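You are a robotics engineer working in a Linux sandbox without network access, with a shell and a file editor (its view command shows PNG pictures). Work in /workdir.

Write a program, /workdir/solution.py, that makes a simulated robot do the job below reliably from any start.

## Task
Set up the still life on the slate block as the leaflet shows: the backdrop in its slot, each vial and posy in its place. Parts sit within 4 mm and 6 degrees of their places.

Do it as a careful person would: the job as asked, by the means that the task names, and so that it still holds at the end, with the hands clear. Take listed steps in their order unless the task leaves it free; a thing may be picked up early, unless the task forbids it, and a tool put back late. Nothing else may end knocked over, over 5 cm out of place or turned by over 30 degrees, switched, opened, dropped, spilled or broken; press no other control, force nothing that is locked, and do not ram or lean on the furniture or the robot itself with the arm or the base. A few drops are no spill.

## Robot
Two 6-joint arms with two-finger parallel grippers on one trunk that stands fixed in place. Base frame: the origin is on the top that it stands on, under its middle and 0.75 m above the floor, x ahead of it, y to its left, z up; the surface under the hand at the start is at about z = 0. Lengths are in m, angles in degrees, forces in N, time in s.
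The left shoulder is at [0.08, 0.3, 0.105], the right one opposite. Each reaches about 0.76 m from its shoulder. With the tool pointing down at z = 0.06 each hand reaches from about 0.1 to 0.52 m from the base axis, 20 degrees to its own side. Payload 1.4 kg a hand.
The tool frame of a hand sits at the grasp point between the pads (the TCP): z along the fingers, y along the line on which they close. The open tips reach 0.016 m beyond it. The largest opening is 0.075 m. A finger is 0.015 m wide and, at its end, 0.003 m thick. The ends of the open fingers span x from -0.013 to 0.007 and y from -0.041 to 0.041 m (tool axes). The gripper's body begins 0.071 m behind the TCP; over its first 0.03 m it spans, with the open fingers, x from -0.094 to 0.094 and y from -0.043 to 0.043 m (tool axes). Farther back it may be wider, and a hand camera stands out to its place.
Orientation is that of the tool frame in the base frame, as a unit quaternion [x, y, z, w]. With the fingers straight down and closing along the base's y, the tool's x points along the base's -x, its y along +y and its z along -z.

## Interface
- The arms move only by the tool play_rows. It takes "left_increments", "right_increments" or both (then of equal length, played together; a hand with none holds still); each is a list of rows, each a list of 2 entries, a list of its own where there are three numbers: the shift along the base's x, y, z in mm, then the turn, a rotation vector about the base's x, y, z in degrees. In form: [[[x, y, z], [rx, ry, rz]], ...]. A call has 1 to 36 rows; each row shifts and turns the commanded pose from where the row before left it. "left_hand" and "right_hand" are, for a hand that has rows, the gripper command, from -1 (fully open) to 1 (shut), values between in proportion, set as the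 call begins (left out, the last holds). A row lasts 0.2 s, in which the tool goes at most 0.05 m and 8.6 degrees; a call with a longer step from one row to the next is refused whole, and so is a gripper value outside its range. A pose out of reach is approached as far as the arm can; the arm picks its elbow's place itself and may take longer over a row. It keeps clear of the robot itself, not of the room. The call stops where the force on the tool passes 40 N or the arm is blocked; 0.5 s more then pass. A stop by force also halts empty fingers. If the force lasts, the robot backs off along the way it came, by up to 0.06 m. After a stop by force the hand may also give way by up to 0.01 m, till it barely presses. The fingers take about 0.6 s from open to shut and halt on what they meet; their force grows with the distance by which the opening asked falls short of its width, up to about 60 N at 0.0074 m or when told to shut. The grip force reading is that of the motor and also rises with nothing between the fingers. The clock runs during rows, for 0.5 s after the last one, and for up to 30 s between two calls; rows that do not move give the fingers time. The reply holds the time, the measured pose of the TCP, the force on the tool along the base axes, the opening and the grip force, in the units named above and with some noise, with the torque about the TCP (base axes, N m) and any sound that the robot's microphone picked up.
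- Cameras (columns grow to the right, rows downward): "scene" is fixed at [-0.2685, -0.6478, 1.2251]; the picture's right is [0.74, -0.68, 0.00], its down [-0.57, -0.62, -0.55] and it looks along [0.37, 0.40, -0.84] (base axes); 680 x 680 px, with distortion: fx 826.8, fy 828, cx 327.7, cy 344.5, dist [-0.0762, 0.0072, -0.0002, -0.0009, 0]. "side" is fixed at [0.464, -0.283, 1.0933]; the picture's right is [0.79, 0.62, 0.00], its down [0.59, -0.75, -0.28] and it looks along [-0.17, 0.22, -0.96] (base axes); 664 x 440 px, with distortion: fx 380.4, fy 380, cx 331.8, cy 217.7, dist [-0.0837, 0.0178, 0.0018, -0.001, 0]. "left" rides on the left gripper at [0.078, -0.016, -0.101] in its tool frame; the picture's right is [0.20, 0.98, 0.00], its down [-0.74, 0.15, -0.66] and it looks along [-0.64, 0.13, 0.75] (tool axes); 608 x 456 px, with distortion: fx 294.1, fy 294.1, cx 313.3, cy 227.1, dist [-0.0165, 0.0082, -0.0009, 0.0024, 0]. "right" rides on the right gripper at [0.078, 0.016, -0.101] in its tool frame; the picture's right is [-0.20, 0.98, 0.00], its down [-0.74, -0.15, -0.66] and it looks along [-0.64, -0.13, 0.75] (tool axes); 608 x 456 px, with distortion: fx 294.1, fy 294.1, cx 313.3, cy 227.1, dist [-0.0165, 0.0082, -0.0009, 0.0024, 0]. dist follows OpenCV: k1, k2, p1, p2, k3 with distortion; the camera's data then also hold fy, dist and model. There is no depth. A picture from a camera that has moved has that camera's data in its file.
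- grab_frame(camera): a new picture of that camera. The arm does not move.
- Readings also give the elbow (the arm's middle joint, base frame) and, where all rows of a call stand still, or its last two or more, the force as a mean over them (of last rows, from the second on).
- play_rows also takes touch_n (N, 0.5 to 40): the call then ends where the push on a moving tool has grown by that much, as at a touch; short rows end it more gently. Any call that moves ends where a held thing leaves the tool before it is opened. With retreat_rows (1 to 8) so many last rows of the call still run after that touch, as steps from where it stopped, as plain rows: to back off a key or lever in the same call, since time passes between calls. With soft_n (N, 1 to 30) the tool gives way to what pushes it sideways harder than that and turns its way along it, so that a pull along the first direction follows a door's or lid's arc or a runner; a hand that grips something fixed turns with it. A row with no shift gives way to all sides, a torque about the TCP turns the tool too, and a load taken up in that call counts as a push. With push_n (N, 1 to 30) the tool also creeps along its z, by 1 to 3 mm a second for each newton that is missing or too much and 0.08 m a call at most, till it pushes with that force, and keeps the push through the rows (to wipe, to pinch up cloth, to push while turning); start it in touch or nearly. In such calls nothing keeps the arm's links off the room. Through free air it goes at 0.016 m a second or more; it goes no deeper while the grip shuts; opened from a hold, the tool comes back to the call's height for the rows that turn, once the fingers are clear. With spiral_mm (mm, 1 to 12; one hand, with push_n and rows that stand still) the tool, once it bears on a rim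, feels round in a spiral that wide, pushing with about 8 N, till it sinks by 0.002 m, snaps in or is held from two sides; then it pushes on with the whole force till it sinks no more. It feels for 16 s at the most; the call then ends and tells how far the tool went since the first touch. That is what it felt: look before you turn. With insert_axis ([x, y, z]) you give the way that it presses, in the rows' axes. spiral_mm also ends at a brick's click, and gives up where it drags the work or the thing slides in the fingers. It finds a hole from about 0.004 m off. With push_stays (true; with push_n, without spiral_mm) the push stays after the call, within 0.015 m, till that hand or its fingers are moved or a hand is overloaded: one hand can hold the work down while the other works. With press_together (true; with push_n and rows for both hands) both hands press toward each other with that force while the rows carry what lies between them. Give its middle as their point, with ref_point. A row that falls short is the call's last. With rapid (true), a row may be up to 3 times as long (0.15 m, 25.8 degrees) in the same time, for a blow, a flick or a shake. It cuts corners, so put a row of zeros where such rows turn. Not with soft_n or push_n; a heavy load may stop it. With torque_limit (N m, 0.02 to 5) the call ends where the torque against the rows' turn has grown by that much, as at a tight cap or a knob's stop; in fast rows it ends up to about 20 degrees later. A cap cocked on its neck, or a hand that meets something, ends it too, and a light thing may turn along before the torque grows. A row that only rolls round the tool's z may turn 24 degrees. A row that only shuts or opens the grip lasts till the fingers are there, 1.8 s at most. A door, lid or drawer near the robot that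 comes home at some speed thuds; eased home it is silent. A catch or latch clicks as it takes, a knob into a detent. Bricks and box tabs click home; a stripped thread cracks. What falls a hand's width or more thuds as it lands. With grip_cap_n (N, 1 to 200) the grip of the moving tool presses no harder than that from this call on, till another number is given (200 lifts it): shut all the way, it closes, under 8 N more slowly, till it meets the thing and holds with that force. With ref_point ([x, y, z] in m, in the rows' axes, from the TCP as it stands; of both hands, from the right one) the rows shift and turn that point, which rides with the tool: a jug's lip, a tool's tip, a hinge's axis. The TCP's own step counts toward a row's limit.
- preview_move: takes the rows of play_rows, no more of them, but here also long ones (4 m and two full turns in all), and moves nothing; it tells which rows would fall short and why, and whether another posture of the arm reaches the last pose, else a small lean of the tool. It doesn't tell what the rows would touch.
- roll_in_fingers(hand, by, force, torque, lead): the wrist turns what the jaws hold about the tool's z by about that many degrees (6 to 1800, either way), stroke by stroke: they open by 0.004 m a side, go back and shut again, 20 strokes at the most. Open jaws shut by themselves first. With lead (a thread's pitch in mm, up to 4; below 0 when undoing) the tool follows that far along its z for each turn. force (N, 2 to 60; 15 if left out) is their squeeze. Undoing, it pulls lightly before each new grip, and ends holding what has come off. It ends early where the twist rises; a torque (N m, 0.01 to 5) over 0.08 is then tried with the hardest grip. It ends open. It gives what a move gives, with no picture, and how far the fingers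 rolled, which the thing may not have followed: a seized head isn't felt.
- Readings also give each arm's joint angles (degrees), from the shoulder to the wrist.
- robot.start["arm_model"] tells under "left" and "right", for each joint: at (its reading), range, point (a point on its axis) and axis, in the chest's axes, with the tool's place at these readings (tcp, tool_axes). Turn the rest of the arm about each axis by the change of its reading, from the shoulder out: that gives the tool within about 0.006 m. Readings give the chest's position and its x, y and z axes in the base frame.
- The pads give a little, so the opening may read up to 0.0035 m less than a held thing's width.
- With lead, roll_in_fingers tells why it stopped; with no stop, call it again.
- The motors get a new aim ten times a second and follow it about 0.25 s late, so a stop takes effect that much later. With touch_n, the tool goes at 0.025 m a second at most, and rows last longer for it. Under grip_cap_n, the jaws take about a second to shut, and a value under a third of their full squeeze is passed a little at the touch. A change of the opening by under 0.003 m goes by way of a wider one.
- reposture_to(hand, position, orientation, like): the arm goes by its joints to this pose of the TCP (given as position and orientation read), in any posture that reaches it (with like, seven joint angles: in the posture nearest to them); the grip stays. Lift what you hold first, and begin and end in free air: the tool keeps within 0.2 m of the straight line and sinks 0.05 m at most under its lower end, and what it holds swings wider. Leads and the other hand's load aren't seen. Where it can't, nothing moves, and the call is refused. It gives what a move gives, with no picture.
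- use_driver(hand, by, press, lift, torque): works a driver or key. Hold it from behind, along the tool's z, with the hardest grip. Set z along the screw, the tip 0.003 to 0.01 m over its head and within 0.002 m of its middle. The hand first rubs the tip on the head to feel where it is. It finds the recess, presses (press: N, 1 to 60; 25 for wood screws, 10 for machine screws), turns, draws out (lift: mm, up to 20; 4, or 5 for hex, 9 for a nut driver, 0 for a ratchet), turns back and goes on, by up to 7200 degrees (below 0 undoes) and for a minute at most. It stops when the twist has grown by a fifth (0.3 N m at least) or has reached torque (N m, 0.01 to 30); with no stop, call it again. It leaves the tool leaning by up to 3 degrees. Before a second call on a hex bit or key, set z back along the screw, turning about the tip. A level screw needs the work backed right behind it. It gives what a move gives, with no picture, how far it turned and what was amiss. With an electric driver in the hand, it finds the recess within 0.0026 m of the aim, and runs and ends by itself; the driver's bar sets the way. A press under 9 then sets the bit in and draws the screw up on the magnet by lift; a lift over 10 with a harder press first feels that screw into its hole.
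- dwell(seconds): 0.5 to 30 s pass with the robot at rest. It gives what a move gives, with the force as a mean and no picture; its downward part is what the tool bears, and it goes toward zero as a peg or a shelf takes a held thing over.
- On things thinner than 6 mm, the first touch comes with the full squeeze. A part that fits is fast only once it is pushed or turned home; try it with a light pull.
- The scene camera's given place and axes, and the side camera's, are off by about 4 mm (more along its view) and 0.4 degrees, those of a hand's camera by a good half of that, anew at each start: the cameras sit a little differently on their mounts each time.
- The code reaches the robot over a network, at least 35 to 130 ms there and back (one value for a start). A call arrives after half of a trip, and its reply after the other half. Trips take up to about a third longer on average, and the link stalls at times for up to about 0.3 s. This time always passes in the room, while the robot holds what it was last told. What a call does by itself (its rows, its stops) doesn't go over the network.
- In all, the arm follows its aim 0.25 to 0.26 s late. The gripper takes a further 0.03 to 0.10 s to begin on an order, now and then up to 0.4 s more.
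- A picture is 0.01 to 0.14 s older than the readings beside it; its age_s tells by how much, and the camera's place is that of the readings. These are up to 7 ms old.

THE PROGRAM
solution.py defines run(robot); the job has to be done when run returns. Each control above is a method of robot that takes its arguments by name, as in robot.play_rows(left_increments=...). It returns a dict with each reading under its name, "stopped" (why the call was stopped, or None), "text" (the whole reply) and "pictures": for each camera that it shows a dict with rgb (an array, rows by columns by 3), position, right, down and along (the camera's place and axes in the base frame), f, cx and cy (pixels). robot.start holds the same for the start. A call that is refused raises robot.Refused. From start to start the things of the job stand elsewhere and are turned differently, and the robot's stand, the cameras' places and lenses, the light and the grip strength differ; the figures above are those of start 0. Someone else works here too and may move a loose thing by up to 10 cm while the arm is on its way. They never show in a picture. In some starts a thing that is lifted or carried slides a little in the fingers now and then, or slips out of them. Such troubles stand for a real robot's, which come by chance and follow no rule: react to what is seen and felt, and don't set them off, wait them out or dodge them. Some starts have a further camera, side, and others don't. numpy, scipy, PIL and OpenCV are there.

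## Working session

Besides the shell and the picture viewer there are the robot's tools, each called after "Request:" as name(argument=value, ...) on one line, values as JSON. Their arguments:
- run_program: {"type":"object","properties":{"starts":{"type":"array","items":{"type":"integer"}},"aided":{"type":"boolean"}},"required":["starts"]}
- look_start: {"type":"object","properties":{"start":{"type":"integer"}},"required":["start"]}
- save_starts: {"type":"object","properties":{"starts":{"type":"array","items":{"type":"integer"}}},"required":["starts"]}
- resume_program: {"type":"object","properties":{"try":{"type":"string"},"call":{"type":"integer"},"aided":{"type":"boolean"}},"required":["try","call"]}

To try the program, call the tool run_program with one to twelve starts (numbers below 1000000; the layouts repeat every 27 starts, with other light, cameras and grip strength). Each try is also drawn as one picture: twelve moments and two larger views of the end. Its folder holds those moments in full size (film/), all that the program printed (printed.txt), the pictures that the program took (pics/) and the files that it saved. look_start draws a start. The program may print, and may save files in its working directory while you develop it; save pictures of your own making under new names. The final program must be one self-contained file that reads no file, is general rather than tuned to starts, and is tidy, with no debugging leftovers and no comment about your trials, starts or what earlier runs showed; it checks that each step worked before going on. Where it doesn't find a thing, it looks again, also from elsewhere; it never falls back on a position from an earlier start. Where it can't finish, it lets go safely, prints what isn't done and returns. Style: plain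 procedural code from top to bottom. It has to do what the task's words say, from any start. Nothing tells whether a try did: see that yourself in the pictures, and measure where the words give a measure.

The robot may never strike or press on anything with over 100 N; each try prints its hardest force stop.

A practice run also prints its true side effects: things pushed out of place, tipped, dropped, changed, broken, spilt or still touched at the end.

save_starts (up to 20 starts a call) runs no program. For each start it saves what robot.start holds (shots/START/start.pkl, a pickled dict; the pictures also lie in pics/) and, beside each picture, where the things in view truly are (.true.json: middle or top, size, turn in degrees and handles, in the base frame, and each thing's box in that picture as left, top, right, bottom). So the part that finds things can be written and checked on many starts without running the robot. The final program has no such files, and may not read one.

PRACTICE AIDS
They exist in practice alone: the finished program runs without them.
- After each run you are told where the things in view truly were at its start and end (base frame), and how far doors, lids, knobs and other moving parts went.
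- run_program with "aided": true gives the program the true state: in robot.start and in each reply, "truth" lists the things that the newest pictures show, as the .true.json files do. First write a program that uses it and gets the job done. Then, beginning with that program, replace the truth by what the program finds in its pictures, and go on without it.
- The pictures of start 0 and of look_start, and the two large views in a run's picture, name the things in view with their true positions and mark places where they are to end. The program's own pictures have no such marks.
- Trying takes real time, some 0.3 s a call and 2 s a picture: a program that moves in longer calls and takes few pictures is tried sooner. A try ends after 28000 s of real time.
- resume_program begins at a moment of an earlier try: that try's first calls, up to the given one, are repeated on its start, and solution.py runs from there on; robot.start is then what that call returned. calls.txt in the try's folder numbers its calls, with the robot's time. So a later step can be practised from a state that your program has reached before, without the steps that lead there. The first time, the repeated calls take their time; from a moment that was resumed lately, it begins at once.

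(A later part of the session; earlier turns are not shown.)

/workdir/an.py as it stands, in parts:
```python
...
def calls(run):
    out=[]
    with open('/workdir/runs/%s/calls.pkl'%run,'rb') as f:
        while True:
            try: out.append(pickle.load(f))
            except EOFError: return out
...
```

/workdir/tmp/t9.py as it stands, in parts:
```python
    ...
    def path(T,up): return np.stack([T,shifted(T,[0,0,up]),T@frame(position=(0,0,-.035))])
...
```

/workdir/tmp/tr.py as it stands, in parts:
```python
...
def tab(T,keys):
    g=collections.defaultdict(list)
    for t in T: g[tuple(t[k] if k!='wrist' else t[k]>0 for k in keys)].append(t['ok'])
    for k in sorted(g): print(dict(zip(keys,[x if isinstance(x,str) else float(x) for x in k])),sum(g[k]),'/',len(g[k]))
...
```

```bash
cd /workdir && cat dev.py an.py fake.py tmp/x2.py tmp/x4.py tmp/c.py tmp/msg.py tmp/lean.py tmp/ov.py tmp/tr.py tmp/t14.py tmp/t15.py tools.py
```

```text
import resource, pickle, time, os, traceback
np.set_printoptions(precision=2,suppress=True,linewidth=190)
DEV={'calls':0,'n':0}
def log(*a):
    with open('dev.txt','a') as f: print('[%d %.0fs cpu%.0f]'%(DEV['calls'],DEV.get('clock',0),time.process_time()),*a,file=f)
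class Wrap:
    def __init__(s,r): s.r=r; s.start=r.start; s.Refused=r.Refused
    def __getattr__(s,k):
        def f(**kw):
            out=getattr(s.r,k)(**kw); DEV['calls']+=1; DEV['clock']=out.get('clock',DEV.get('clock',0))
            if out.get('truth'): DEV['truth']=out['truth']
            with open('calls.pkl','ab') as g: pickle.dump((DEV['calls'],k,kw,{a:b for a,b in out.items() if a!='pictures'}),g)
            if out.get('stopped'): log('STOPPED',out['stopped'])
            return out
        return f
_make_view=make_view
def make_view(name,picture):
    v=_make_view(name,picture); DEV['n']+=1; os.makedirs('v',exist_ok=True)
    v['file']='v/%03d_%s.png'%(DEV['n'],name); v['call']=DEV['calls']; v['dir']=os.getcwd()
    cv2.imwrite(v['file'],np.asarray(picture['rgb'],np.uint8)[...,::-1]); return v
_mask=mask_robot
def mask_robot(view,joints,widths,mount):
    view['robot']=(dict(joints),dict(widths),mount); _mask(view,joints,widths,mount); DEV.setdefault('views',[]).append(view)
def save(job,tag):
    maps=[(v,{k:v.pop(k) for k in('rgb','free') if k in v}) for v in DEV['views']]
    pickle.dump(({k:x for k,x in job.items() if k!='robot'},STAND,JOINT_OFFSET,DEV),open('job_%03d_%s.pkl'%(DEV['calls'],tag),'wb'))
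    for v,m in maps: v.update(m)
    log('saved',tag,'MB',resource.getrusage(0).ru_maxrss//1024)
def revive(v):
    v['rgb']=cv2.imread(v['dir']+'/'+v['file'])[...,::-1].copy(); v['number']=next(VIEW_NUMBERS); _mask(v,*v['robot'])
def restore(robot,path):
    job,a,b,c=pickle.load(open(path,'rb')); STAND.update(a); JOINT_OFFSET.update(b); DEV.update(c); job['robot']=robot
    for v in job['views']: revive(v)
    if robot: take_readings(job,{k:v for k,v in robot.start.items() if k!='pictures'}) if 'left_position' in robot.start else None
    return job
_sight=sight
def sight(job,view,name):
    n=len(job.get('log',[])); r=_sight(job,view,name)
    if len(job.get('log',[]))>n:
        f=job['log'][-1][2]; f['verdict']=r
        with open('sight.txt','a') as g: print(DEV['calls'],view['file'],name,r,f['hits'],f['visible'],file=g)
    return r
MM=np.array([1e3]*3+[57.3]*3)
def mm(a,b): return np.r_[(a-b)[:3,3]*1e3,np.degrees(turn_vector(a[:3,:3]@b[:3,:3].T))].round(1)
def gs(g): return '(%d,%d,%d)'%(g[0,3]*1000,g[2,3]*1000,round(np.degrees(np.arctan2(g[0,2],-g[2,2]))))
import sys,os,glob; sys.path[:0]=['/workdir']
from tools import load,true_world,perr,mont,read_joints,NAMES
import re as _re
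for _f in sorted(glob.glob('/workdir/src/[a-z]_*.py')): exec(compile(_re.sub(r'^from [a-z]_\w+ import \*','',open(_f).read(),flags=_re.M),_f,'exec'))
exec(open('/workdir/dev.py').read())
os.makedirs('/workdir/tmp/dry',exist_ok=True); os.chdir('/workdir/tmp/dry')
def calls(run):
    out=[]
    with open('/workdir/runs/%s/calls.pkl'%run,'rb') as f:
        while True:
            try: out.append(pickle.load(f))
            except EOFError: return out
def getjob(run,tag='end'): return restore(None,sorted(glob.glob('/workdir/runs/%s/job_*%s*.pkl'%(run,tag)))[-1])
def img(v): return np.ascontiguousarray(cv2.imread(v['dir']+'/'+v['file'])[...,::-1])
def overlay(v,name,pose,size=300,text=''):
    S=fine_outline(name,pose,v); P=np.vstack([s[0] for s in S]); uv=project(v,apply(pose,P)); im=img(v)
    ok=(uv>0).all(1)&(uv<im.shape[1::-1]).all(1)
    if not ok.any(): return np.zeros((size,size,3),np.uint8)
    c=(uv[ok].min(0)+uv[ok].max(0))/2; r=max((uv[ok].max(0)-uv[ok].min(0)).max()*.6,15); k=size/2/r
    A=np.array([[k,0,size/2-k*c[0]],[0,k,size/2-k*c[1]]]); out=cv2.warpAffine(im,A,(size,size),flags=cv2.INTER_CUBIC)
    if 'rgb' not in v: revive(v)
    _,e,_,seen,found=trace(v,inverse(v['pose'])@pose,S,2)
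    for p,q,s,f in zip(uv[ok],e[ok],seen[ok],found[ok]):
        col=(0,0,255) if not s else (0,255,0) if f and np.linalg.norm(p-q)<.9 else (255,0,0)
        cv2.circle(out,tuple(np.round((A@np.r_[p,1])*8).astype(int).tolist()),8,col,-1,cv2.LINE_AA,3)
    cv2.putText(out,text,(2,12),0,.42,(255,255,0),1); return out
# kinematic stand-in with oracle sight: catches crashes and planning failures
import sys,os; sys.path[:0]=['/workdir']
from tools import load,full_world,LAY
exec(compile(open('/workdir/solution.py').read(),'/workdir/solution.py','exec'))
os.makedirs('/workdir/tmp/dry',exist_ok=True); os.chdir('/workdir/tmp/dry')
class Fake:
    Refused=KeyError
    def __init__(s,n):
        s.start=load(n); s.r={k:v for k,v in s.start.items() if k!='pictures'}; s.W=full_world(n); s.r['stopped']=None; s.r['text']=''; s.pics=0; s.worst=1
        s.T={h:frame(Rotation.from_quat(s.r[h+'_orientation']).as_matrix(),s.r[h+'_position']) for h in HANDS}; s.q={h:motor_angles(h,s.T[h]) for h in HANDS}
    def play_rows(s,**kw):
        for h in HANDS:
            rows=kw.get(h+'_increments',[]); assert len(rows)<=36
            for d,r in rows:
                assert np.linalg.norm(d)<50 and np.linalg.norm(r)<8.6
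                s.T[h]=frame(turn(np.radians(r))@s.T[h][:3,:3],s.T[h][:3,3]+np.array(d)/1000); s.r['clock']+=.2
                q=motor_angles(h,s.T[h]); t=weight_torques(h,q); D=STICTION+STICTION_UNDER_LOAD*abs(t); q=q+SAG*t; s.q[h]=np.clip(s.q[h],q-.85*D,q+.85*D)
            if h+'_hand' in kw: s.r[h+'_width']=(1-kw[h+'_hand'])*.0375 or THICKNESS[kind_of(CUR[0])]-.001
            T=motor_pose(h,s.q[h]); s.r[h+'_position']=T[:3,3]; s.r[h+'_orientation']=Rotation.from_matrix(T[:3,:3]).as_quat()
        s.r['clock']+=.6; return dict(s.r)
CUR=[None]; Wrap=lambda r:r
def save(*a): pass
LOGS=[]
def log(*a): LOGS.append(a)
def take_view(job,*a): job['robot'].pics+=1
def find_all(job):
    for n,P in job['robot'].W.items():
        if n in THINGS: expect(job,n,P)
        else: job['world'][n]=P
    return True
def sight(job,v,n): return 1
def adjust(job): pass
def search(v,n,p,*a,**k): return p[0],1
_rg=reach_and_grip
def reach_and_grip(job,name,*a): CUR[0]=name; return _rg(job,name,*a)
_fw=find_way
def find_way(*a):
    t=time.time(); w=_fw(*a)
    if time.time()-t>2 or w is None: print('   slow way %.1fs'%(time.time()-t),CUR,w is not None,sys._getframe(2).f_code.co_name,clearance(a[0],np.array(a[1:3]),*a[3:])*1000)
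    return w
for s in (LAY[int(sys.argv[1])::2] if len(sys.argv)==2 else map(int,sys.argv[2:])):
    f=Fake(s); t=time.time(); LOGS.clear(); run(f); print(s,'clock %d pics %d cpu %d plans %d'%(f.r['clock'],f.pics,time.time()-t,sum(a[0]=='PLAN' for a in LOGS)),[a[1:] for a in LOGS if a[0]=='TROUBLE'],'MB',resource.getrusage(0).ru_maxrss//1024,flush=True)
    if sys.argv[1]=='v': [print(*a) for a in LOGS]
def run(robot):
    job=begin(Wrap(robot))
    try:
        survey(job); calibrate(job); save(job,'cal')
        for names in (('board',),VIALS,POSIES):
            while set(names)-job['done']:
                name=next_part(dict(job,q=PARKED),[n for n in names if n not in job['done']])
                for k in range(3):
                    if name not in job['done']: bring(job,name)
                job['done'].add(name); save(job,'after'+name)
        for h in HANDS: park(job,h)
    except Exception as e:
        log('TROUBLE',traceback.format_exc()[-600:]); print(e)
    for c in job['fixed']+list(HANDS): take_view(job,c)
    save(job,'end')
def lead(job,hand,mouth,edge,way,keys):
    keys=np.array(keys,float); grip=job['held'][hand][1]
    rows=np.array([np.interp(np.arange(1,keys[:,0].sum()+1),keys[:,0].cumsum(),c) for c in keys.T[1:]]).T
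    E=mouth@frame(turn(np.cross(UP,np.radians(rows[:,3:6])*[1,1,0]@way)),edge+.001*rows[:,:3]@way)
    return E@frame(position=-edge)@grip,E[:,:3,3],rows[:,5:]@way@mouth[:3,:3].T
def trial(job,hand,name,mouth,R,final=False):
    grip=job['held'][hand][1]; obs=obstacles_for(job,hand,[name]); board=name=='board'
    for _ in range(60):
        if board:
            hx,hy=R.choice((-1,1),2); way=np.diag([hx,hy,1.]); edge=np.array([.09,.0015,0])@way; lx=4; ly=R.choice((2,7)); down=R.choice((1,2.)); amp=R.choice((.6,1.2))*down; bx,by=-5,-.7
        else:
            way=about(2,R.uniform(0,6.3)); edge=np.array([.01,0,0])@way; lx=R.choice((0,6,12)); ly=0; down=R.choice((1.5,3)); amp=R.choice((.5,1.))*down; bx,by=-lx/6,0; hx=hy=0
            if final and lx==0: continue
        P=lead(job,hand,mouth,edge,way,[(0,bx,by,5,lx,ly,0,0,0),(1,bx,by,5,lx,ly,0,0,0),(1,0,0,-8,lx,ly,0,0,0)])[0]
        if room_score(hand,*joints_for(hand,P),obs,job['width'][hand])>.006: break
    err=R.normal(0,.8,2)*(not final); M=mouth@frame(position=np.r_[err,0]/1000)
    at=lambda:((apply(inverse(mouth)@job['world'][name],edge)-edge)@way.T*1000).round(1)
    go=lambda keys:(bear(job,hand,*lead(job,hand,M,edge,way,keys)),at())[1]
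    P,E,_=lead(job,hand,M,edge,way,[(0,bx,by,5,lx,ly,0,0,0),(1,bx,by,5,lx,ly,0,0,0)])
    glide(job,hand,P[0]); settle(job,hand,P[0],.0022,1.2,apply(inverse(P[0]),E[0])); out=[at()]
    out.append(go([(0,bx,by,5,lx,ly,0,0,0),(4,bx,by,-1,lx,ly,0,0,0),(4,bx,by,-3,lx,ly,0,0,-down)]))
    if board:
        if out[-1][2]>-5: out.append(go([(0,bx,0,-3,lx,ly,0,0,-down)]+[(1,bx,0,-3,lx,ly,0,amp*(.3+.7*k/24)*(.25+np.sin(k*np.pi/6)),-down) for k in range(1,25)]))
        else: out.append(out[-1])
        out.append(go([(0,bx,0,-5,lx,ly,0,0,-down),(4,bx,0,-8,lx,0,0,0,0),(7,3,0,-8,lx,0,.3,0,0)]))
        out.append(go([(0,3,0,-8,lx,0,.3,0,0),(12,2,0,-13,0,0,.4,0,0),(3,0,0,-14,0,0,0,0,0)]))
    else:
        if out[-1][2]>-6: out.append(go([(0,bx,0,-3,lx,0,0,0,-down)]+[(1,0,0,-3,lx,0,*(amp*(.3+.7*k/24)*np.array([lx/30+np.cos(k*np.pi/4),np.sin(k*np.pi/4)])),-down) for k in range(1,25)]))
        else: out.append(out[-1])
        f=amp*(.4 if lx else 0)
        out.append(go([(0,0,0,-3,lx,0,f,0,-down),(10,0,0,-8,0,0,f,0,-down),(3,0,0,-12,0,0,0,0,-1)]))
    ok=depth_of(job,name,mouth)>.007 and out[-1][2]<-6
    DEV.setdefault('trials',[]).append(dict(name=name,ok=ok,hx=hx,hy=hy,lx=lx,ly=ly,down=down,amp=amp/down,err=err@way[:2,:2].T,out=out,call=DEV['calls'],wrist=apply(grip,(-.044,0,-.166))[0]*hx))
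    log('T',name,int(ok),hx,hy,lx,ly,down,amp,err.round(1),*out)
    return ok
_insert=insert
def insert(job,hand,name,parts,leave):
    if name in POSIES: return _insert(job,hand,name,parts,leave)
    R=np.random.default_rng(); grip=job['held'][hand][1]; mouth=parts[-1]@frame(position=-HOVER*UP); N=7 if name=='board' else 3
    for k in range(N+7):
        if trial(job,hand,name,mouth,R,k>=N) and k>=N: break
        glide(job,hand,parts[-1]@grip,.005)
    line=np.concatenate([blend(mouth@frame(position=-.012*UP),parts[0],4),parts[[0]*5]]); bear(job,hand,line@grip,line[:,:3,3],-UP)
    log("  deep",(six_of(inverse(parts[0])@job["world"][name])*MM).round(1))
    let_go(job,hand,tool_of(job,hand)@leave); job['world'][name]=place_of(name,job['world']['block']); look(job,OTHER[hand]); job['done'].add(name)
exec(open('/workdir/an.py').read())
C=calls(sys.argv[1])
for n,k,kw,o in C:
    if int(sys.argv[2])<=n<=int(sys.argv[3]) and k=='play_rows':
        h='left' if 'left_increments' in kw else 'right'
        print(n,h[0],len(kw[h+'_increments']),{a:b for a,b in kw.items() if 'incr' not in a},o['clock'],np.array(o[h+'_position'])*1000,'F',np.array(o[h+'_contact_force']),'T',np.array(o[h+'_ft_torque']),o[h+'_width'],o[h+'_grasp_force'],[l for l in o['text'].split('\n') if l[:4] not in('left','righ','ches','cloc','trut')])
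exec(open('/workdir/an.py').read())
for d in sorted(sum((glob.glob('/workdir/runs/%s*'%a) for a in sys.argv[1:]),[])):
    if not os.path.exists(d+'/calls.pkl'): continue
    n=0
    for k,kind,kw,o in calls(os.path.basename(d)):
        if kind!='play_rows': continue
        L=[l for l in o['text'].split('\n') if not _re.match(r'(left|right)(_| joints allow)|chest|clock|truth',l) and l.strip()]
        h='left' if 'left_increments' in kw else 'right'
        if L:
            n+=1
            if n<4: print(d[14:],k,h[0],np.array(o[h+'_position']),np.degrees(read_joints(h,o)).round(),' | '.join(L).replace('hand out of reach, approached as far as the arm can','OOR')[:170])
    if n>3: print('  ...',n)
exec(open('/workdir/an.py').read())
for d in sorted(sum((glob.glob('/workdir/runs/%s*'%a) for a in sys.argv[1:]),[])):
    f=glob.glob(d+'/job_*afterboard.pkl')
    if not f: continue
    k0=int(os.path.basename(f[0]).split('_')[1]); line=d[14:]; last=None; T={}
    for k,kind,kw,o in calls(os.path.basename(d)):
        T.update({NAMES.get(t['name']):t for t in o.get('truth') or []})
        if k>=k0-(4 if '013' in d else 9) and 'clock' in o:
            u=(np.array(T['board']['centre'])-T['block']['centre'])@about(2,np.radians(T['block']['yaw']))*1000-[0,31,103]
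            if last is None or abs(u[1]-last)>.9 or k<k0: line+=' | %ds %.1f'%(o['clock'],u[1]); last=u[1]
            c=o['clock']
    print(line[:260],'END %ds'%c,u.round(1),T['board']['tilt'])
# overlays of the last views before an insertion: python tmp/ov.py RUN:name ...
exec(open('/workdir/an.py').read())
ims=[]
for a in sys.argv[1:]:
    run,name=a.split(':'); job=restore(None,sorted(glob.glob('/workdir/runs/%s/job_*_%s.pkl'%(run,name)))[0])
    for v in job['views'][-3:]:
        f=[f for n,w,f in job['log'] if n==name and w is v]
        ims.append(overlay(v,name,f[0]['pose'] if f else job['world'][name],400,'%s %s %s'%(a[4:],v['name'],'%d/%d'%(f[0]['hits'],f[0]['visible']) if f else '-')))
mont(ims,3,'ov.png')
exec(open('/workdir/an.py').read())
import collections
T=[]
for d in sorted(glob.glob('/workdir/runs/%s*'%sys.argv[1])):
    f=sorted(glob.glob(d+'/job_*end.pkl'))
    if not f: continue
    D=pickle.load(open(f[-1],'rb'))[3]
    for t in D.get('trials',[]): t['run']=d.split('start')[-1]; T.append(t)
def tab(T,keys):
    g=collections.defaultdict(list)
    for t in T: g[tuple(t[k] if k!='wrist' else t[k]>0 for k in keys)].append(t['ok'])
    for k in sorted(g): print(dict(zip(keys,[x if isinstance(x,str) else float(x) for x in k])),sum(g[k]),'/',len(g[k]))
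B=[t for t in T if t['name']=='board']; V=[t for t in T if t['name']!='board']
for k in (['run'],['ly'],['down','amp'],['wrist']): tab(B,k); print()
for k in (['run'],['lx','down','amp']): tab(V,k); print()
import sys,time; sys.path[:0]=['/workdir','/workdir/src']
from tools import *; from e_plan import *
def gs(c):
    if 'grip' not in c: return 'NONE'
    g=c['grip']; return '%s(%d,%d,%d)'%(c['hand'][0],g[0,3]*1000,g[2,3]*1000,round(np.degrees(np.arctan2(g[0,2],-g[2,2]))))
for s in LAY[int(sys.argv[1])::2] if len(sys.argv)==2 else map(int,sys.argv[2:]):
    W=full_world(s); job={'world':W,'q':dict(PARKED)}; t=time.time(); line='%2d'%s
    sc,p,_=plan_transfer(job,'board'); line+=' B %d %s'%(sc*1000,gs(p))
    for k in range(3):
        if 'grip' not in p: break
        r=rate(job,p['hand'],'board',place_of('board',W['block']),p['grip'][None],True)[0]
        if r['score']>0.6*sc: line+=' ->%d'%(r['score']*1000); break
        p=plan_handover(job,p['hand'],'board',p['grip']); line+=' H%d %s'%(p['score']*1000,gs(p))
    W['board']=place_of('board',W['block'])
    for names in(VIALS,POSIES):
        names=list(names); line+=' [%ds]\n     '%(time.time()-t)
        while names:
            n=next_part(job,names) if len(names)>1 else names[0]; names.remove(n); line+=' | '+n
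            for k in range(3):
                sc,p,spot=plan_transfer(job,n); line+=' %d %s'%(sc*1000,gs(p))
                if spot is None: break
                W[n]=spot
            W[n]=place_of(n,W['block'])
    print(line,'[%ds]'%(time.time()-t),flush=True)
# dry run on start pictures only
import sys,os; sys.path[:0]=['/workdir']
from tools import load,true_world,perr,mont
exec(open('/workdir/solution.py').read())
os.makedirs('/workdir/tmp/dry',exist_ok=True); os.chdir('/workdir/tmp/dry')
class R: Refused=KeyError
for s in map(int,sys.argv[1:]):
    r=R(); r.start=load(s); job=begin(Wrap(r)); W=true_world(s); t=time.time()
    for c in r.start['pictures']: take_view(job,c,r.start['pictures'][c])
    print(s,find_all(job),' '.join('%s %d/%d'%(n,*perr(n,job['world'][n],W[n])) for n in W if n in job['world']),'%.1fs'%(time.time()-t))
    print('   ',' '.join('%s/%s:%d/%d'%(n[:3],v['name'][:2],f['hits'],f['visible']) for n,v,f in job['log']))
print('MB',resource.getrusage(0).ru_maxrss//1024)
import pickle, json, numpy as np, cv2, glob, os
def load(s): return pickle.load(open(f'/workdir/shots/{s}/start.pkl','rb'))
def truth(s):
    out={}
    for f in glob.glob(f'/workdir/shots/{s}/pics/*.true.json'):
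        for t in json.load(open(f))['things']:
            out[(t['name'],tuple(t['centre']))]=t
    return list(out.values())
def mont(ims,cols,name,scale=1.0):
    h=max(i.shape[0] for i in ims); w=max(i.shape[1] for i in ims)
    rows=(len(ims)+cols-1)//cols
    M=np.zeros((rows*h,cols*w,3),np.uint8)
    for k,i in enumerate(ims):
        if i.ndim==2: i=np.dstack([i]*3)
        M[(k//cols)*h:(k//cols)*h+i.shape[0],(k%cols)*w:(k%cols)*w+i.shape[1]]=i
    if scale!=1: M=cv2.resize(M,None,fx=scale,fy=scale,interpolation=cv2.INTER_AREA if scale<1 else cv2.INTER_CUBIC)
    cv2.imwrite('/workdir/tmp/'+name,M[...,::-1])
import sys; sys.path.insert(0,'/workdir/src')
NAMES={'slate block':'block','backdrop board':'board','short glass vial':'green','medium glass vial':'blue','tall glass vial':'orange','pink dried posy':'pink','teal dried posy':'teal','yellow dried posy':'yellow','stem rest':'rest','still life leaflet':'leaflet','slotted block':'holder'}
def true_world(T):
    from a_kin import flat_frame,frame,about
    if isinstance(T,int): T=truth(T)
    W={}; bd=[t for t in T if t['name']=='clear pane']
    for t in T:
        n=NAMES.get(t['name']); c=t['centre']
        if n is None or (n=='holder' and (c[1]>0.6 or c[0]<0.05)): continue
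        P=flat_frame(c[0],c[1],np.radians(t['yaw']))
        if n=='board': P[2,3]=0.006
        if 'posy' in t['name']: P=P@frame(about(1,np.pi/2),(-0.105,0,0.02))
        W[n]=P
    return W
LAY=[s for s in range(27) if s!=22]
def perr(n,P,T):
    from a_kin import apply,inverse
    c=(0,0,.105) if n in('pink','teal','yellow') else (0,0,0)
    d=np.linalg.norm((apply(P,c)-apply(T,c))[:2])*1000
    if n in('blue','green','orange'): return d,0
    k=2 if n in('pink','teal','yellow') else 0
    x=P[:3,k]@T[:3,k]
    if n in('board','rest','holder'): x=abs(x)
    return d,np.degrees(np.arccos(np.clip(x,-1,1)))

def read_joints(hand, reply):
    angles = np.delete(reply[hand + "_joint angles"], 2) - np.array([0, 0, 90, 0, 90, 0])
    return np.radians(angles) * {"left": np.array([-1, 1, 1, 1, 1, -1]), "right": np.array([1, 1, 1, 1, -1, 1])}[hand]
def full_world(s):
    TB={**pickle.load(open('/workdir/tmp/tables0.pkl','rb')),**pickle.load(open('/workdir/tmp/tables1.pkl','rb'))}
    W=true_world(s); W['table']=TB[s]['table']
    for n in TB[s]: W.setdefault(n,TB[s][n])
    return W
np.set_printoptions(precision=2,suppress=True,linewidth=190)
```

View /workdir/start0/pics/000_scene.png

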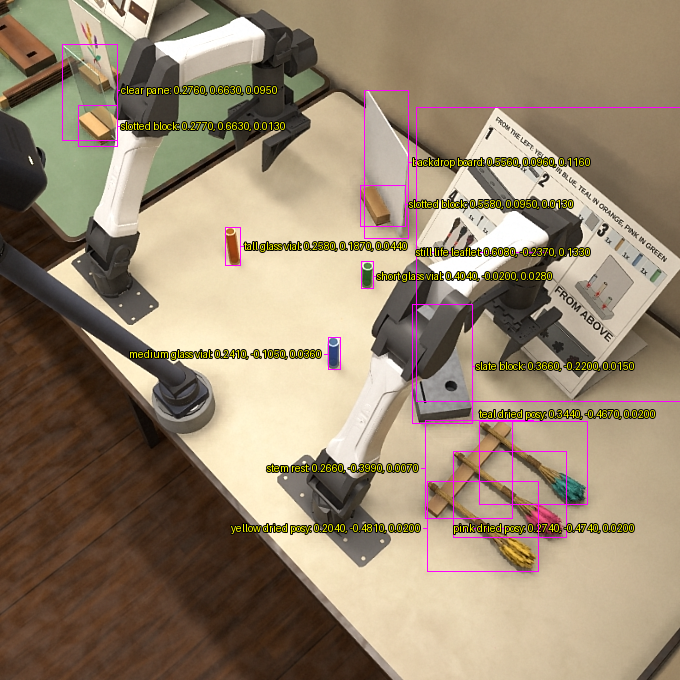

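```bash
cd /workdir && ls runs && grep -h -E " T |deep|PLAN|measured" runs/013_start4/dev.txt | cut -c1-210 | head -70; python tmp/tr.py 013
```

```text
003_start0
004_start23
005_start23
006_start23
007_start23
008_start10
008_start2
008_start4
009_start10
009_start4
010_start10
011_start10
012_start0
012_start1
012_start10
012_start12
012_start3
012_start5
012_start7
012_start8
013_start0
013_start10
013_start11
013_start13
013_start14
013_start2
013_start4
013_start6
013_start9
[59 153s cpu35] PLAN board 0.014 left (0,190,30) None
[88 226s cpu40]   measured [{'board': 1, 'block': 1}, {'board': 0, 'block': 0}, {'board': 1, 'block': 0}] in tool [-0.59 -0.21  0.52  0.11  0.11 -0.07] sd [0.72 0.84 1.26 0.2  0.09 0.16]
[93 240s cpu40] T board 1 1 1 4 2 2.0 1.2 [ 0.2 -0.8] [-5.5 -1.1  3.3] [-13.7   0.1 -13.9] [-13.7   0.1 -13.9] [ -0.3  -0.  -11.6] [ 1.3 -2.9 -9.2]
[100 261s cpu40] T board 1 -1 1 4 2 2.0 2.4 [-0.1  0.5] [-3.5 -0.4  4.1] [-1.9  0.1 -2.6] [  1.4   1.5 -10.1] [ 0.3 -0.5 -6.9] [  0.8   1.1 -14.6]
[107 282s cpu40] T board 1 1 1 4 7 2.0 1.2 [-0.5  0.3] [-5.8 -0.1  4.6] [-7.3  2.4 -1.8] [-7.7  2.9 -5.1] [ -2.    0.1 -13.9] [ 0.9 -2.  -9.1]
[114 302s cpu40] T board 1 1 -1 4 7 1.0 1.2 [-0.1  0.1] [-4.6  0.5  6.4] [-6.9 -0.5 -4.2] [-9.6 -0.4 -9.6] [-0.  -1.2 -9.2] [ 0.7  2.  -9.4]
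[121 323s cpu40] T board 1 -1 1 4 7 1.0 0.6 [ 0.9 -0.6] [-6.3  0.1  7.2] [-2.4 -2.1 -2.4] [ 0.   0.4 -9.9] [  0.3  -0.5 -10.6] [  0.8   1.  -16.8]
[128 344s cpu40] T board 1 -1 -1 4 7 1.0 1.2 [-0.9  0.5] [-3.  -0.2  3. ] [-3.9 -1.7 -0.8] [-1.7  0.3 -5.5] [ 0.1  1.2 -5.2] [  0.6  -1.3 -13. ]
[136 368s cpu40] T board 1 -1 1 4 7 2.0 1.2 [-0.2  0.2] [-4.4 -0.2  5.9] [-2.   1.3 -2.4] [-2.7  2.7 -2.7] [ 0.1 -1.  -6.6] [  0.8   1.5 -15.1]
[143 387s cpu40] T board 1 1 -1 4 2 1.0 0.6 [-0. -0.] [-4.8 -1.9  5.6] [-9.3 -1.  -5.4] [-9.3 -1.  -5.4] [ 0.6 -1.4 -9.7] [  1.    1.5 -12.3]
[144 389s cpu40]   deep [-0.5 -0.4  0.7  0.2  0.1 -0.3]
[148 395s cpu42] PLAN blue 0.017 right (-1,57,60) None
[164 441s cpu45]   measured [{'blue': 1, 'block': 1}, {'blue': 1, 'block': 1}, {'blue': 0, 'block': 0}] in tool [ 2.61 -0.21 -1.63  0.38 -3.79 -0.65] sd [0.77 0.73 1.3  0.62 1.34 0.47]
[169 457s cpu45] T blue 0 0 0 12 0 3.0 1.5 [ 0.7 -0.4] [-1.   1.7  4.3] [-0.4  1.8 -2.6] [ 1.6  1.9 -2.8] [-6.7  4.5 -2.2]
[175 474s cpu45] T blue 0 0 0 0 0 1.5 0.75 [ 0.2 -0. ] [ 0.6 -1.   5.2] [ 0.6 -1.4 -0.1] [ 0.9 -0.6 -2. ] [ 1.2 -1.2 -3.9]
[181 491s cpu45] T blue 1 0 0 0 0 1.5 0.75 [0.4 1.1] [-1.3 -1.2  5.1] [-0.1 -1.6  0.3] [-0.4 -0.1 -3. ] [-1.1 -0.3 -8.7]
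[187 508s cpu45] T blue 1 0 0 6 0 1.5 0.75 [-0.  0.] [-0.3 -0.1  4.4] [-0.1  0.6  0.4] [ 1.6 -0.6 -2.1] [-0.9 -1.6 -8.5]
[188 510s cpu45]   deep [ 1.6 -0.2  2.6 -0.4 -0.8 -0. ]
[192 515s cpu46] PLAN green 0.01 right (-3,38,0) [ 0.32 -0.53  0.  ]
[209 565s cpu48] PLAN green 0.01 right (-2,46,-45) None
[223 597s cpu49]   measured [{'green': 1, 'block': 1}, {'green': 0, 'block': 0}, {'green': 0, 'block': 0}] in tool [-0.97 -0.09  0.26  0.12 -1.53  0.12] sd [1.61 0.98 1.07 0.68 1.5  0.68]
[228 614s cpu49] T green 1 0 0 12 0 1.5 0.75 [1.3 1. ] [-2.2  1.1  6.7] [-3.   1.6 -3.9] [ 0.2  1.2 -8. ] [ -0.2   2.7 -15.1]
[234 632s cpu50] T green 1 0 0 0 0 3.0 3.0 [0.9 0.4] [0.4 1.2 4.6] [ 0.2  1.5 -1.5] [  3.4   1.1 -11.1] [  2.4   1.7 -15.3]
[240 649s cpu50] T green 1 0 0 6 0 1.5 1.5 [ 0.9 -0.1] [-1.4  0.1  4.8] [-1.6  0.8 -2.8] [ 0.7  1.9 -5.9] [ -1.6   2.4 -15.7]
[246 667s cpu50] T green 1 0 0 6 0 3.0 1.5 [0. 0.] [-1.4 -0.9  6. ] [-3.7 -0.5 -2.6] [ 0.4  1.9 -8.8] [ -2.2   1.6 -18.5]
[247 669s cpu50]   deep [ 1.8 -0.4 -0.6  0.1 -1.  -0. ]
[251 674s cpu50] PLAN orange 0.016 right (-1,73,60) None
[267 718s cpu52]   measured [{'orange': 1, 'block': 1}, {'orange': 1, 'block': 0}, {'orange': 0, 'block': 0}] in tool [ 1.96 -0.52 -3.32 -0.01 -3.46  0.04] sd [1.35 0.71 2.78 0.61 1.33 0.42]
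[272 734s cpu53] T orange 1 0 0 0 0 3.0 1.5 [ 0.  -1.3] [-0.1  0.2  5.4] [-1.1 -0.  -2.2] [ 0.9 -0.7 -7.3] [ -0.9  -0.6 -11.6]
[278 752s cpu53] T orange 1 0 0 6 0 3.0 1.5 [ 1.  -1.3] [ 1.3 -0.2  4.6] [-1.3 -0.1 -3.3] [ 0.5 -0.1 -4.8] [ -0.   -1.3 -12. ]
[285 773s cpu53] T orange 1 0 0 12 0 1.5 1.5 [1.6 0.4] [-2.   1.7  3.2] [-1.7  0.9  1. ] [ 1.5 -0.6 -5.4] [  0.6  -1.3 -12.2]
[291 791s cpu53] T orange 1 0 0 12 0 3.0 3.0 [-0.  0.] [-2.1  1.4  4.5] [ 0.5  0.3 -1.4] [ 0.7  0.9 -5.2] [ -0.7   0.1 -11. ]
[292 794s cpu53]   deep [ 1.  -0.3  5.4 -0.3 -0.7  0. ]
[296 798s cpu55] PLAN pink 0.011 right (-6,104,82) None
[311 838s cpu57]   measured [{'pink': 1, 'block': 0}, {'pink': 0, 'block': 0}, {'pink': 0, 'block': 1}] in tool [ 2.7   0.15 -5.06  0.05 -5.19 -0.4 ] sd [2.86 0.89 4.07 0.68 2.47 0.61]
[315 855s cpu57]   deep [ 1.7 -0.7  4.7 -0.6 -0.4  0.5]
[323 860s cpu61] PLAN teal 0.013 right (-6,102,100) [0.08 0.14 0.01]
{'run': '0'} 7 / 9
{'run': '10'} 7 / 12
{'run': '11'} 0 / 14
{'run': '13'} 4 / 8
{'run': '14'} 1 / 14
{'run': '2'} 0 / 14
{'run': '4'} 8 / 8
{'run': '6'} 8 / 8
{'run': '9'} 6 / 9

{'ly': 2.0} 17 / 46
{'ly': 7.0} 24 / 50

{'down': 1.0, 'amp': 0.6} 8 / 25
{'down': 1.0, 'amp': 1.2} 9 / 21
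{'down': 2.0, 'amp': 0.6} 14 / 26
{'down': 2.0, 'amp': 1.2} 10 / 24

{'wrist': 0.0} 28 / 49
{'wrist': 1.0} 13 / 47

{'run': '0'} 4 / 13
{'run': '10'} 8 / 8
{'run': '11'} 10 / 12
{'run': '13'} 10 / 12
{'run': '14'} 7 / 13
{'run': '4'} 10 / 12
{'run': '6'} 8 / 12
{'run': '9'} 9 / 12

{'lx': 0.0, 'down': 1.5, 'amp': 0.5} 4 / 12
{'lx': 0.0, 'down': 1.5, 'amp': 1.0} 1 / 3
{'lx': 0.0, 'down': 3.0, 'amp': 0.5} 7 / 10
{'lx': 0.0, 'down': 3.0, 'amp': 1.0} 4 / 4
{'lx': 6.0, 'down': 1.5, 'amp': 0.5} 8 / 9
{'lx': 6.0, 'down': 1.5, 'amp': 1.0} 6 / 8
{'lx': 6.0, 'down': 3.0, 'amp': 0.5} 9 / 10
{'lx': 6.0, 'down': 3.0, 'amp': 1.0} 6 / 8
{'lx': 12.0, 'down': 1.5, 'amp': 0.5} 3 / 6
{'lx': 12.0, 'down': 1.5, 'amp': 1.0} 3 / 4
{'lx': 12.0, 'down': 3.0, 'amp': 0.5} 4 / 6
{'lx': 12.0, 'down': 3.0, 'amp': 1.0} 11 / 14
```

```bash
cd /workdir && python tmp/lean.py 012 013; grep -h -E " T board" runs/013_start{0,6,9,10,13}/dev.txt | cut -d']' -f2- | cut -c1-150
```

```text
012_start1 | 282s -0.4 | 315s 0.4 | 376s -0.2 | 378s -2.4 | 382s -2.4 END 725s [ 0.7 -2.4  0. ] 1
012_start12 | 391s -0.5 | 394s -0.5 | 396s 0.2 | 398s -0.5 | 400s -0.5 END 723s [1.7 0.2 0. ] 0
012_start5 | 256s 0.0 | 260s -0.9 | 294s -0.6 | 296s -0.6 | 300s -0.6 | 365s 0.3 END 643s [-0.7  0.3  0. ] 0
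012_start7 | 444s 1.4 | 448s -0.3 | 449s 0.1 | 451s 0.1 | 453s 0.1 | 717s 7.0 END 727s [ 8.   7.5 17. ] 14
012_start8 | 378s 0.1 | 382s 0.3 | 384s 0.3 | 385s 0.3 | 388s 0.3 END 785s [0.2 0.3 0. ] 0
013_start0 | 408s 0.6 | 409s -1.6 | 411s -4.4 | 413s -4.4 | 548s -5.8 | 820s 2.3 END 916s [-1.3  2.3  0. ] 1
013_start10 | 455s 0.4 | 456s 0.6 | 457s 5.5 | 460s 5.5 END 746s [0.  5.7 0. ] 3
013_start11 | 586s -2.0 | 588s -2.0 | 589s -2.0 | 592s -2.0 | 694s -3.0 | 788s -4.0 | 817s -5.0 | 835s -6.0 END 995s [-3.4 -6.1 11. ] 9
013_start13 | 389s 0.6 | 390s 1.4 | 391s 1.4 | 394s 1.4 | 477s 2.4 | 586s 3.4 | 622s 4.3 | 720s 5.3 END 774s [1.3 5.3 0. ] 3
013_start14 | 568s -0.4 | 569s 0.2 | 570s 0.2 | 573s 0.2 | 656s -0.7 END 959s [10.4 -0.7 11. ] 8
013_start2 | 487s -0.7 | 489s -1.1 | 490s -5.6 | 493s -118.2 | 503s -113.8 | 517s -122.7 | 518s -113.3 END 518s [  -0.1 -113.3  -89. ] 94
013_start4 | 389s 0.1 | 390s -1.3 | 391s -4.9 | 395s -4.9 | 738s -2.7 | 741s 2.3 END 884s [-1.3  3.1  0. ] 1
013_start6 | 443s 0.2 | 444s 0.2 | 445s -0.4 | 448s -0.4 END 854s [ 0.3 -0.4  0. ] 0
013_start9 | 505s -0.9 | 506s 0.0 | 507s -2.2 | 509s -2.2 | 742s -3.1 END 920s [ 0.5 -3.1  0. ] 2
 T board 1 -1 1 4 7 1.0 1.2 [1.8 0.6] [-6.1  0.3  4.1] [-7.1  0.1 -1.6] [-6.4  0.3 -5.1] [  1.   -0.8 -11.5] [ -1.4   0.8 -11.3]
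 T board 1 1 -1 4 2 1.0 1.2 [-0.3 -0.9] [-4.4  0.5  7.7] [-5.1 -0.1 -0.8] [ -9.6   1.1 -10.8] [ 1.1 -0.1 -7.7] [ -0.7   2.1 -14.6]
 T board 1 1 -1 4 7 1.0 0.6 [ 0.4 -0.3] [-4.5 -1.4  3.2] [-7.6  1.1 -1.2] [-10.7   0.8  -9.8] [ 1.5 -0.8 -3.9] [-0.4  1.9 -9.8]
 T board 1 1 1 4 2 2.0 2.4 [-1.1 -1.7] [-6.9 -1.6  5.5] [-8.3 -1.5 -0.7] [-18.1  -1.5 -18. ] [-0.4 -1.3 -9.7] [ -1.8  -1.8 -12.3]
 T board 1 1 -1 4 7 1.0 1.2 [ 0.2 -0.3] [-4.8 -0.5  5. ] [-4.7  0.1 -1. ] [-9.6  0.  -9.1] [ 1.3 -1.  -6.5] [ -0.2   1.7 -15. ]
 T board 1 -1 -1 4 2 2.0 1.2 [-0.2  0.9] [-3.9 -3.2  4.5] [-4.3 -0.9 -0.4] [-1.5 -0.8 -7.3] [ 1.   1.1 -9.1] [ -1.5  -0.5 -10. ]
 T board 0 -1 -1 4 7 1.0 0.6 [0.4 1. ] [-5.3 -1.7  3. ] [-4.8  1.7  0.1] [-4.6  2.1 -0.7] [ 0.3  0.9 -5.9] [-2.6 -0.9 -7.8]
 T board 0 -1 1 4 7 2.0 2.4 [ 0. -0.] [-4.4  0.2  5.8] [-4.3  1.1 -0.4] [-6.3 -0.6 -0.9] [-6.2 -3.7 -1. ] [-6.7 -2.9 -0.9]
 T board 1 1 1 4 2 2.0 1.2 [-0. -0.] [-4.4 -2.2  7.1] [-12.5  -2.5 -11. ] [-12.5  -2.5 -11. ] [  0.8  -0.9 -10.3] [ -1.2  -2.3 -12.6]
 T board 1 1 1 4 2 1.0 1.2 [0.8 0.5] [-3.6 -0.8  5.5] [-4.  -1.4  0.8] [-5.2 -0.7 -5.7] [ 2.4 -0.7 -4.4] [ -0.3  -2.6 -16.3]
 T board 1 1 -1 4 7 2.0 1.2 [0.  0.1] [-4.3 -0.4  4.3] [-5.7 -0.3 -0.4] [-11.    1.1 -10.3] [ 2.5  0.3 -4.9] [ -0.4   3.  -15.1]
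 T board 1 1 -1 4 2 1.0 1.2 [1.7 1.5] [-3.3 -2.2  4.7] [-3.9 -1.3  0.2] [-7.9  2.5 -8. ] [ 3.   1.1 -4. ] [  0.1   3.8 -15.8]
 T board 1 1 1 4 2 2.0 1.2 [1.2 0.2] [-2.8  0.8  6.4] [-4.1  1.7  0.1] [-2.5  3.8 -0.7] [ 2.5 -1.4 -4.2] [ -0.6  -4.3 -16.2]
 T board 1 1 1 4 7 1.0 1.2 [ 0.  -1.1] [-4.8 -2.2  4.7] [-7.8 -1.3 -2.9] [-10.4  -1.6  -8.9] [ 2.5 -1.1 -4.4] [ -0.8  -3.  -13.8]
 T board 1 1 -1 4 7 2.0 1.2 [-0.7 -0.1] [-7.  -1.1  3.2] [-12.6   0.8  -9.2] [-12.6   0.8  -9.2] [ 2.6  0.1 -3. ] [ -0.6   2.4 -13.4]
 T board 1 1 1 4 7 2.0 1.2 [ 1.3 -1. ] [-3.5  0.1  4. ] [-3.2  0.3  0. ] [-1.7 -0.3  0.7] [ 2.7 -2.2 -4.3] [ -0.1  -3.5 -14.6]
 T board 1 1 -1 4 2 1.0 0.6 [-0. -0.] [-5.   1.2  6.3] [-4.9 -1.   0.5] [-8.9 -0.  -9.1] [ 2.9  0.3 -1.8] [  0.2   3.2 -13.2]
 T board 0 -1 -1 4 2 1.0 1.2 [-0.2  0.7] [-5.3  0.3  7.2] [-5.1 -3.7 -0.3] [-7.1 11.7 -0. ] [-9.3  4.9 -0.4] [-12.1   3.7  -0.2]
 T board 1 -1 1 4 7 2.0 2.4 [0.4 0.7] [-6.2 -1.8  6. ] [-3.1  0.4 -3.1] [-1.3  1.1 -6.9] [  1.3  -1.9 -10.2] [ -0.3  -0.3 -10.1]
 T board 1 1 1 4 7 2.0 1.2 [-0.3 -0.1] [-3.9 -2.3  5.5] [-7.1  2.1 -0.4] [-6.   3.4 -0.7] [ 2.   1.2 -7.4] [ 2.7 -3.7 -8.8]
 T board 1 1 1 4 7 2.0 1.2 [-0.5 -1.7] [-4.3 -1.5  5.7] [-7.9 -3.8 -0.6] [-6.2 -3.7 -0.4] [  1.5 -11.8  -4.2] [  1.8 -16.3  -9.1]
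 T board 1 -1 -1 4 7 2.0 2.4 [-0.3 -0.8] [-3.9  1.6  5.2] [-4.6  0.2 -3.3] [ 0.8  1.5 -7.3] [ 0.6  1.5 -9.1] [ -0.5  -1.3 -11.2]
 T board 1 1 -1 4 7 2.0 2.4 [0.2 0.4] [-4.3 -0.6  5.2] [-6.4 -3.7  1. ] [-12.8   0.8 -10.1] [ 1.7 -1.7 -5.8] [  1.    2.4 -10.9]
 T board 0 1 1 4 2 2.0 2.4 [-0.  -0.4] [-5.9 -0.5  4.1] [-6.2  2.9  0.1] [-4.8 -6.7 -0.3] [ 5.1  0.2 -0.1] [10.8 -8.6  7.4]
 T board 0 -1 -1 4 7 1.0 0.6 [ 0. -0.] [-3.9 -0.6  3.9] [-3.3  0.4 -0.7] [-3.7  0.8 -4.8] [-8.8 -1.6 -0.5] [-10.7  -1.7   0. ]
 T board 1 -1 -1 4 2 1.0 0.6 [0. 0.] [-3.8 -0.8  6. ] [-6.1  0.  -1. ] [-2.6  1.7 -4.6] [  0.1   1.4 -10.9] [ -1.1  -0.8 -12.8]
 T board 1 1 -1 4 7 2.0 2.4 [0.3 0.4] [-5.  -2.   4.9] [-5.6 -0.9 -1.4] [-12.9   0.  -11.2] [ 0.8 -1.3 -9.7] [ -1.6   0.5 -18.3]
 T board 1 1 1 4 7 1.0 0.6 [-0.9 -1.3] [-6.2 -0.8  4. ] [-8.7  0.3 -5.9] [-8.7  0.3 -5.9] [-3.2  1.4 -8.9] [ -0.9  -0.8 -13.2]
 T board 1 1 1 4 7 2.0 2.4 [-1.2  1.5] [-6.   1.5  5.7] [-6.7  1.8 -1.4] [-14.6   0.2  -9. ] [ -2.1   1.4 -11.2] [ -3.   -1.3 -18.2]
 T board 1 -1 -1 4 2 2.0 2.4 [0.7 1. ] [-3.8 -1.4  5. ] [-4.3 -2.7 -0.6] [-2.3 -0.2 -7.7] [ 2.   1.  -8.6] [ -1.1  -1.2 -14.3]
 T board 0 -1 -1 4 2 1.0 0.6 [0.2 1.8] [-5.5 -2.5  3.2] [-4.7 -2.4 -0.2] [-5.4 -1.6 -0.5] [-2.7  0.8 -0.7] [-4.6  0.7 -0.9]
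 T board 1 1 -1 4 7 2.0 1.2 [ 0.7 -0.5] [-3.1 -0.5  6.5] [-5.6 -2.1 -1.9] [-12.3   0.1 -11.1] [ 0.5 -1.  -9.1] [ -1.2   1.8 -18.4]
 T board 1 1 -1 4 7 1.0 0.6 [-1.1 -1. ] [-6.9  1.4  6.1] [-5.  -0.5 -1.7] [-11.   -0.1 -10.2] [ 0.9 -1.6 -8.8] [ -2.6   0.1 -18.9]
 T board 0 -1 -1 4 2 1.0 1.2 [0. 0.] [-4.2 -1.5  1.9] [-4.2 -1.9 -0.3] [-6.2  1.3 -0.6] [-3.1  3.  -0.8] [-5.6  1.7 -0.8]
 T board 0 -1 1 4 2 2.0 2.4 [-0.  0.] [-4.7 -0.4  5.2] [-4.7  2.  -0.6] [-5.1 -7.4 -0.9] [-1.2 -8.  -1. ] [-3.7 -6.6 -0.8]
 T board 0 1 -1 4 7 1.0 0.6 [-0. -0.] [-3.7 -1.9  5.5] [-3.6 -2.7 -0.6] [-2.6 -0.8 -1.3] [ 8.4 -5.5 -0.4] [ 9.9 -1.   4.3]
 T board 0 -1 -1 4 2 2.0 1.2 [0. 0.] [-4.1  0.2  3.3] [-4.1 -1.6 -0.7] [-4.7 -1.4 -1. ] [-1.1  2.5 -0.7] [-3.5  1.7 -1.1]
 T board 1 1 1 4 2 2.0 2.4 [0. 0.] [-4.1  1.   6.5] [-13.   -0.3  -8.7] [-13.   -0.3  -8.7] [ -1.    1.3 -10.9] [ -0.6  -0.8 -17.9]
 T board 1 -1 1 4 7 2.0 2.4 [-0.7  0.9] [-4.  -0.1  4.5] [-1.   0.4 -0.9] [ 0.2  3.2 -6.9] [  0.1   1.  -10.6] [  0.5   1.2 -11.5]
 T board 0 -1 1 4 7 1.0 1.2 [-0.4  0.2] [-3.4  0.3  5.1] [-4.5  0.6 -1.1] [-4.8  1.4 -1.3] [-7.2 -0.1 -1.9] [-5.1 -0.5 -2.6]
 T board 0 1 -1 4 2 2.0 2.4 [-0.1 -0.4] [-6.   1.1  3.4] [-6.1  0.1 -0.1] [-3.   2.7 -0.2] [ 5.2 -3.1 -0.8] [ 5.9 -3.2 -0.8]
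 T board 1 -1 1 4 7 2.0 1.2 [-0.6  0.5] [-3.7  0.6  4.1] [-1.2  1.1 -2.4] [-2.2  3.  -8.3] [-2.4  0.9 -9. ] [ -2.2   1.3 -11.4]
 T board 0 -1 1 4 2 1.0 0.6 [-1.6 -2.1] [-2.1 -3.5  3.7] [-0.8 -3.4 -1.9] [-0.6 -2.5 -1.6] [-1.1 -3.5 -2.1] [-1.3 -3.3 -2.9]
 T board 1 -1 1 4 2 1.0 0.6 [0.4 1.2] [-3.9 -0.7  4. ] [-4.1  2.2 -0.3] [-2.7  2.3 -4.5] [-3.   1.5 -8.3] [ -3.    1.4 -10.3]
 T board 0 1 1 4 7 2.0 1.2 [ 1.5 -0.5] [-2.9 -1.1  5.9] [-3.5 -1.4  0. ] [-3.8  0.6 -0.5] [ 9.1 -2.9  2.2] [19.2  0.3  7. ]
 T board 1 1 -1 4 2 2.0 1.2 [-0.  0.] [-4.8 -0.1  5.3] [-5.4 -0.7  0. ] [-5.4  2.2 -0.1] [ 3.6 -1.7 -1.2] [ 2.7 -2.8 -9.4]
```

```bash
cd /workdir && cat >> tmp/tr.py <<'E'
print('good runs')
G=[t for t in B if t['run'] in('0','4','6','9','10','13')]
tab(G,['run','wrist'])
E
python tmp/tr.py 013 | sed -n '/good runs/,$p'
cat > tmp/q.py <<'E'
exec(open('/workdir/an.py').read())
for d in sorted(glob.glob('/workdir/runs/013*')):
    L=[]
    for k,kind,kw,o in calls(os.path.basename(d)):
        for t in o.get('truth') or []:
            if t['name']=='slate block':
                x=(*t['centre'],t['yaw'])
                if not L or L[-1][1]!=x: L.append((k,x))
    print(d[14:],len(L),L[0],L[-1])
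print(t)
E
python tmp/q.py; ls runs/013_start4; tail -c 1500 runs/013_start4/printed.txt
```

```text
good runs
{'run': '0', 'wrist': 0.0} 5 / 5
{'run': '0', 'wrist': 1.0} 2 / 4
{'run': '10', 'wrist': 0.0} 6 / 7
{'run': '10', 'wrist': 1.0} 1 / 5
{'run': '13', 'wrist': 0.0} 1 / 3
{'run': '13', 'wrist': 1.0} 3 / 5
{'run': '4', 'wrist': 0.0} 4 / 4
{'run': '4', 'wrist': 1.0} 4 / 4
{'run': '6', 'wrist': 0.0} 8 / 8
{'run': '9', 'wrist': 0.0} 3 / 4
{'run': '9', 'wrist': 1.0} 3 / 5
013_start0 2 (1, (0.366, -0.22, 0.015, 55.0)) (190, (0.366, -0.219, 0.015, 55.0))
013_start10 1 (1, (0.392, -0.129, 0.015, -101.0)) (1, (0.392, -0.129, 0.015, -101.0))
013_start11 4 (1, (0.329, -0.171, 0.015, -90.0)) (297, (0.329, -0.171, 0.015, -91.0))
013_start13 1 (1, (0.224, -0.157, 0.015, 100.0)) (1, (0.224, -0.157, 0.015, 100.0))
013_start14 1 (1, (0.25, -0.21, 0.015, -161.0)) (1, (0.25, -0.21, 0.015, -161.0))
013_start2 1 (1, (0.196, -0.172, 0.015, 116.0)) (1, (0.196, -0.172, 0.015, 116.0))
013_start4 1 (1, (0.32, -0.086, 0.015, 56.0)) (1, (0.32, -0.086, 0.015, 56.0))
013_start6 1 (1, (0.335, -0.269, 0.015, 39.0)) (1, (0.335, -0.269, 0.015, 39.0))
013_start9 1 (1, (0.303, -0.256, 0.015, -158.0)) (1, (0.303, -0.256, 0.015, -158.0))
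{'name': 'clear pane', 'centre': [0.276, 0.663, 0.095], 'size': [0.127, 0.002, 0.178], 'yaw': -90.0, 'tilt': 1, 'foot_top_z': [0.006, 0.184]}
calls.pkl
calls.txt
dev.txt
film
film.png
job_059_cal.pkl
job_088_board.pkl
job_148_afterboard.pkl
job_164_blue.pkl
job_192_afterblue.pkl
job_223_green.pkl
job_251_aftergreen.pkl
job_267_orange.pkl
job_296_afterorange.pkl
job_311_pink.pkl
job_323_afterpink.pkl
job_335_end.pkl
pics
printed.txt
sight.txt
solution.py
v
the right hand didn't get hold of teal
```

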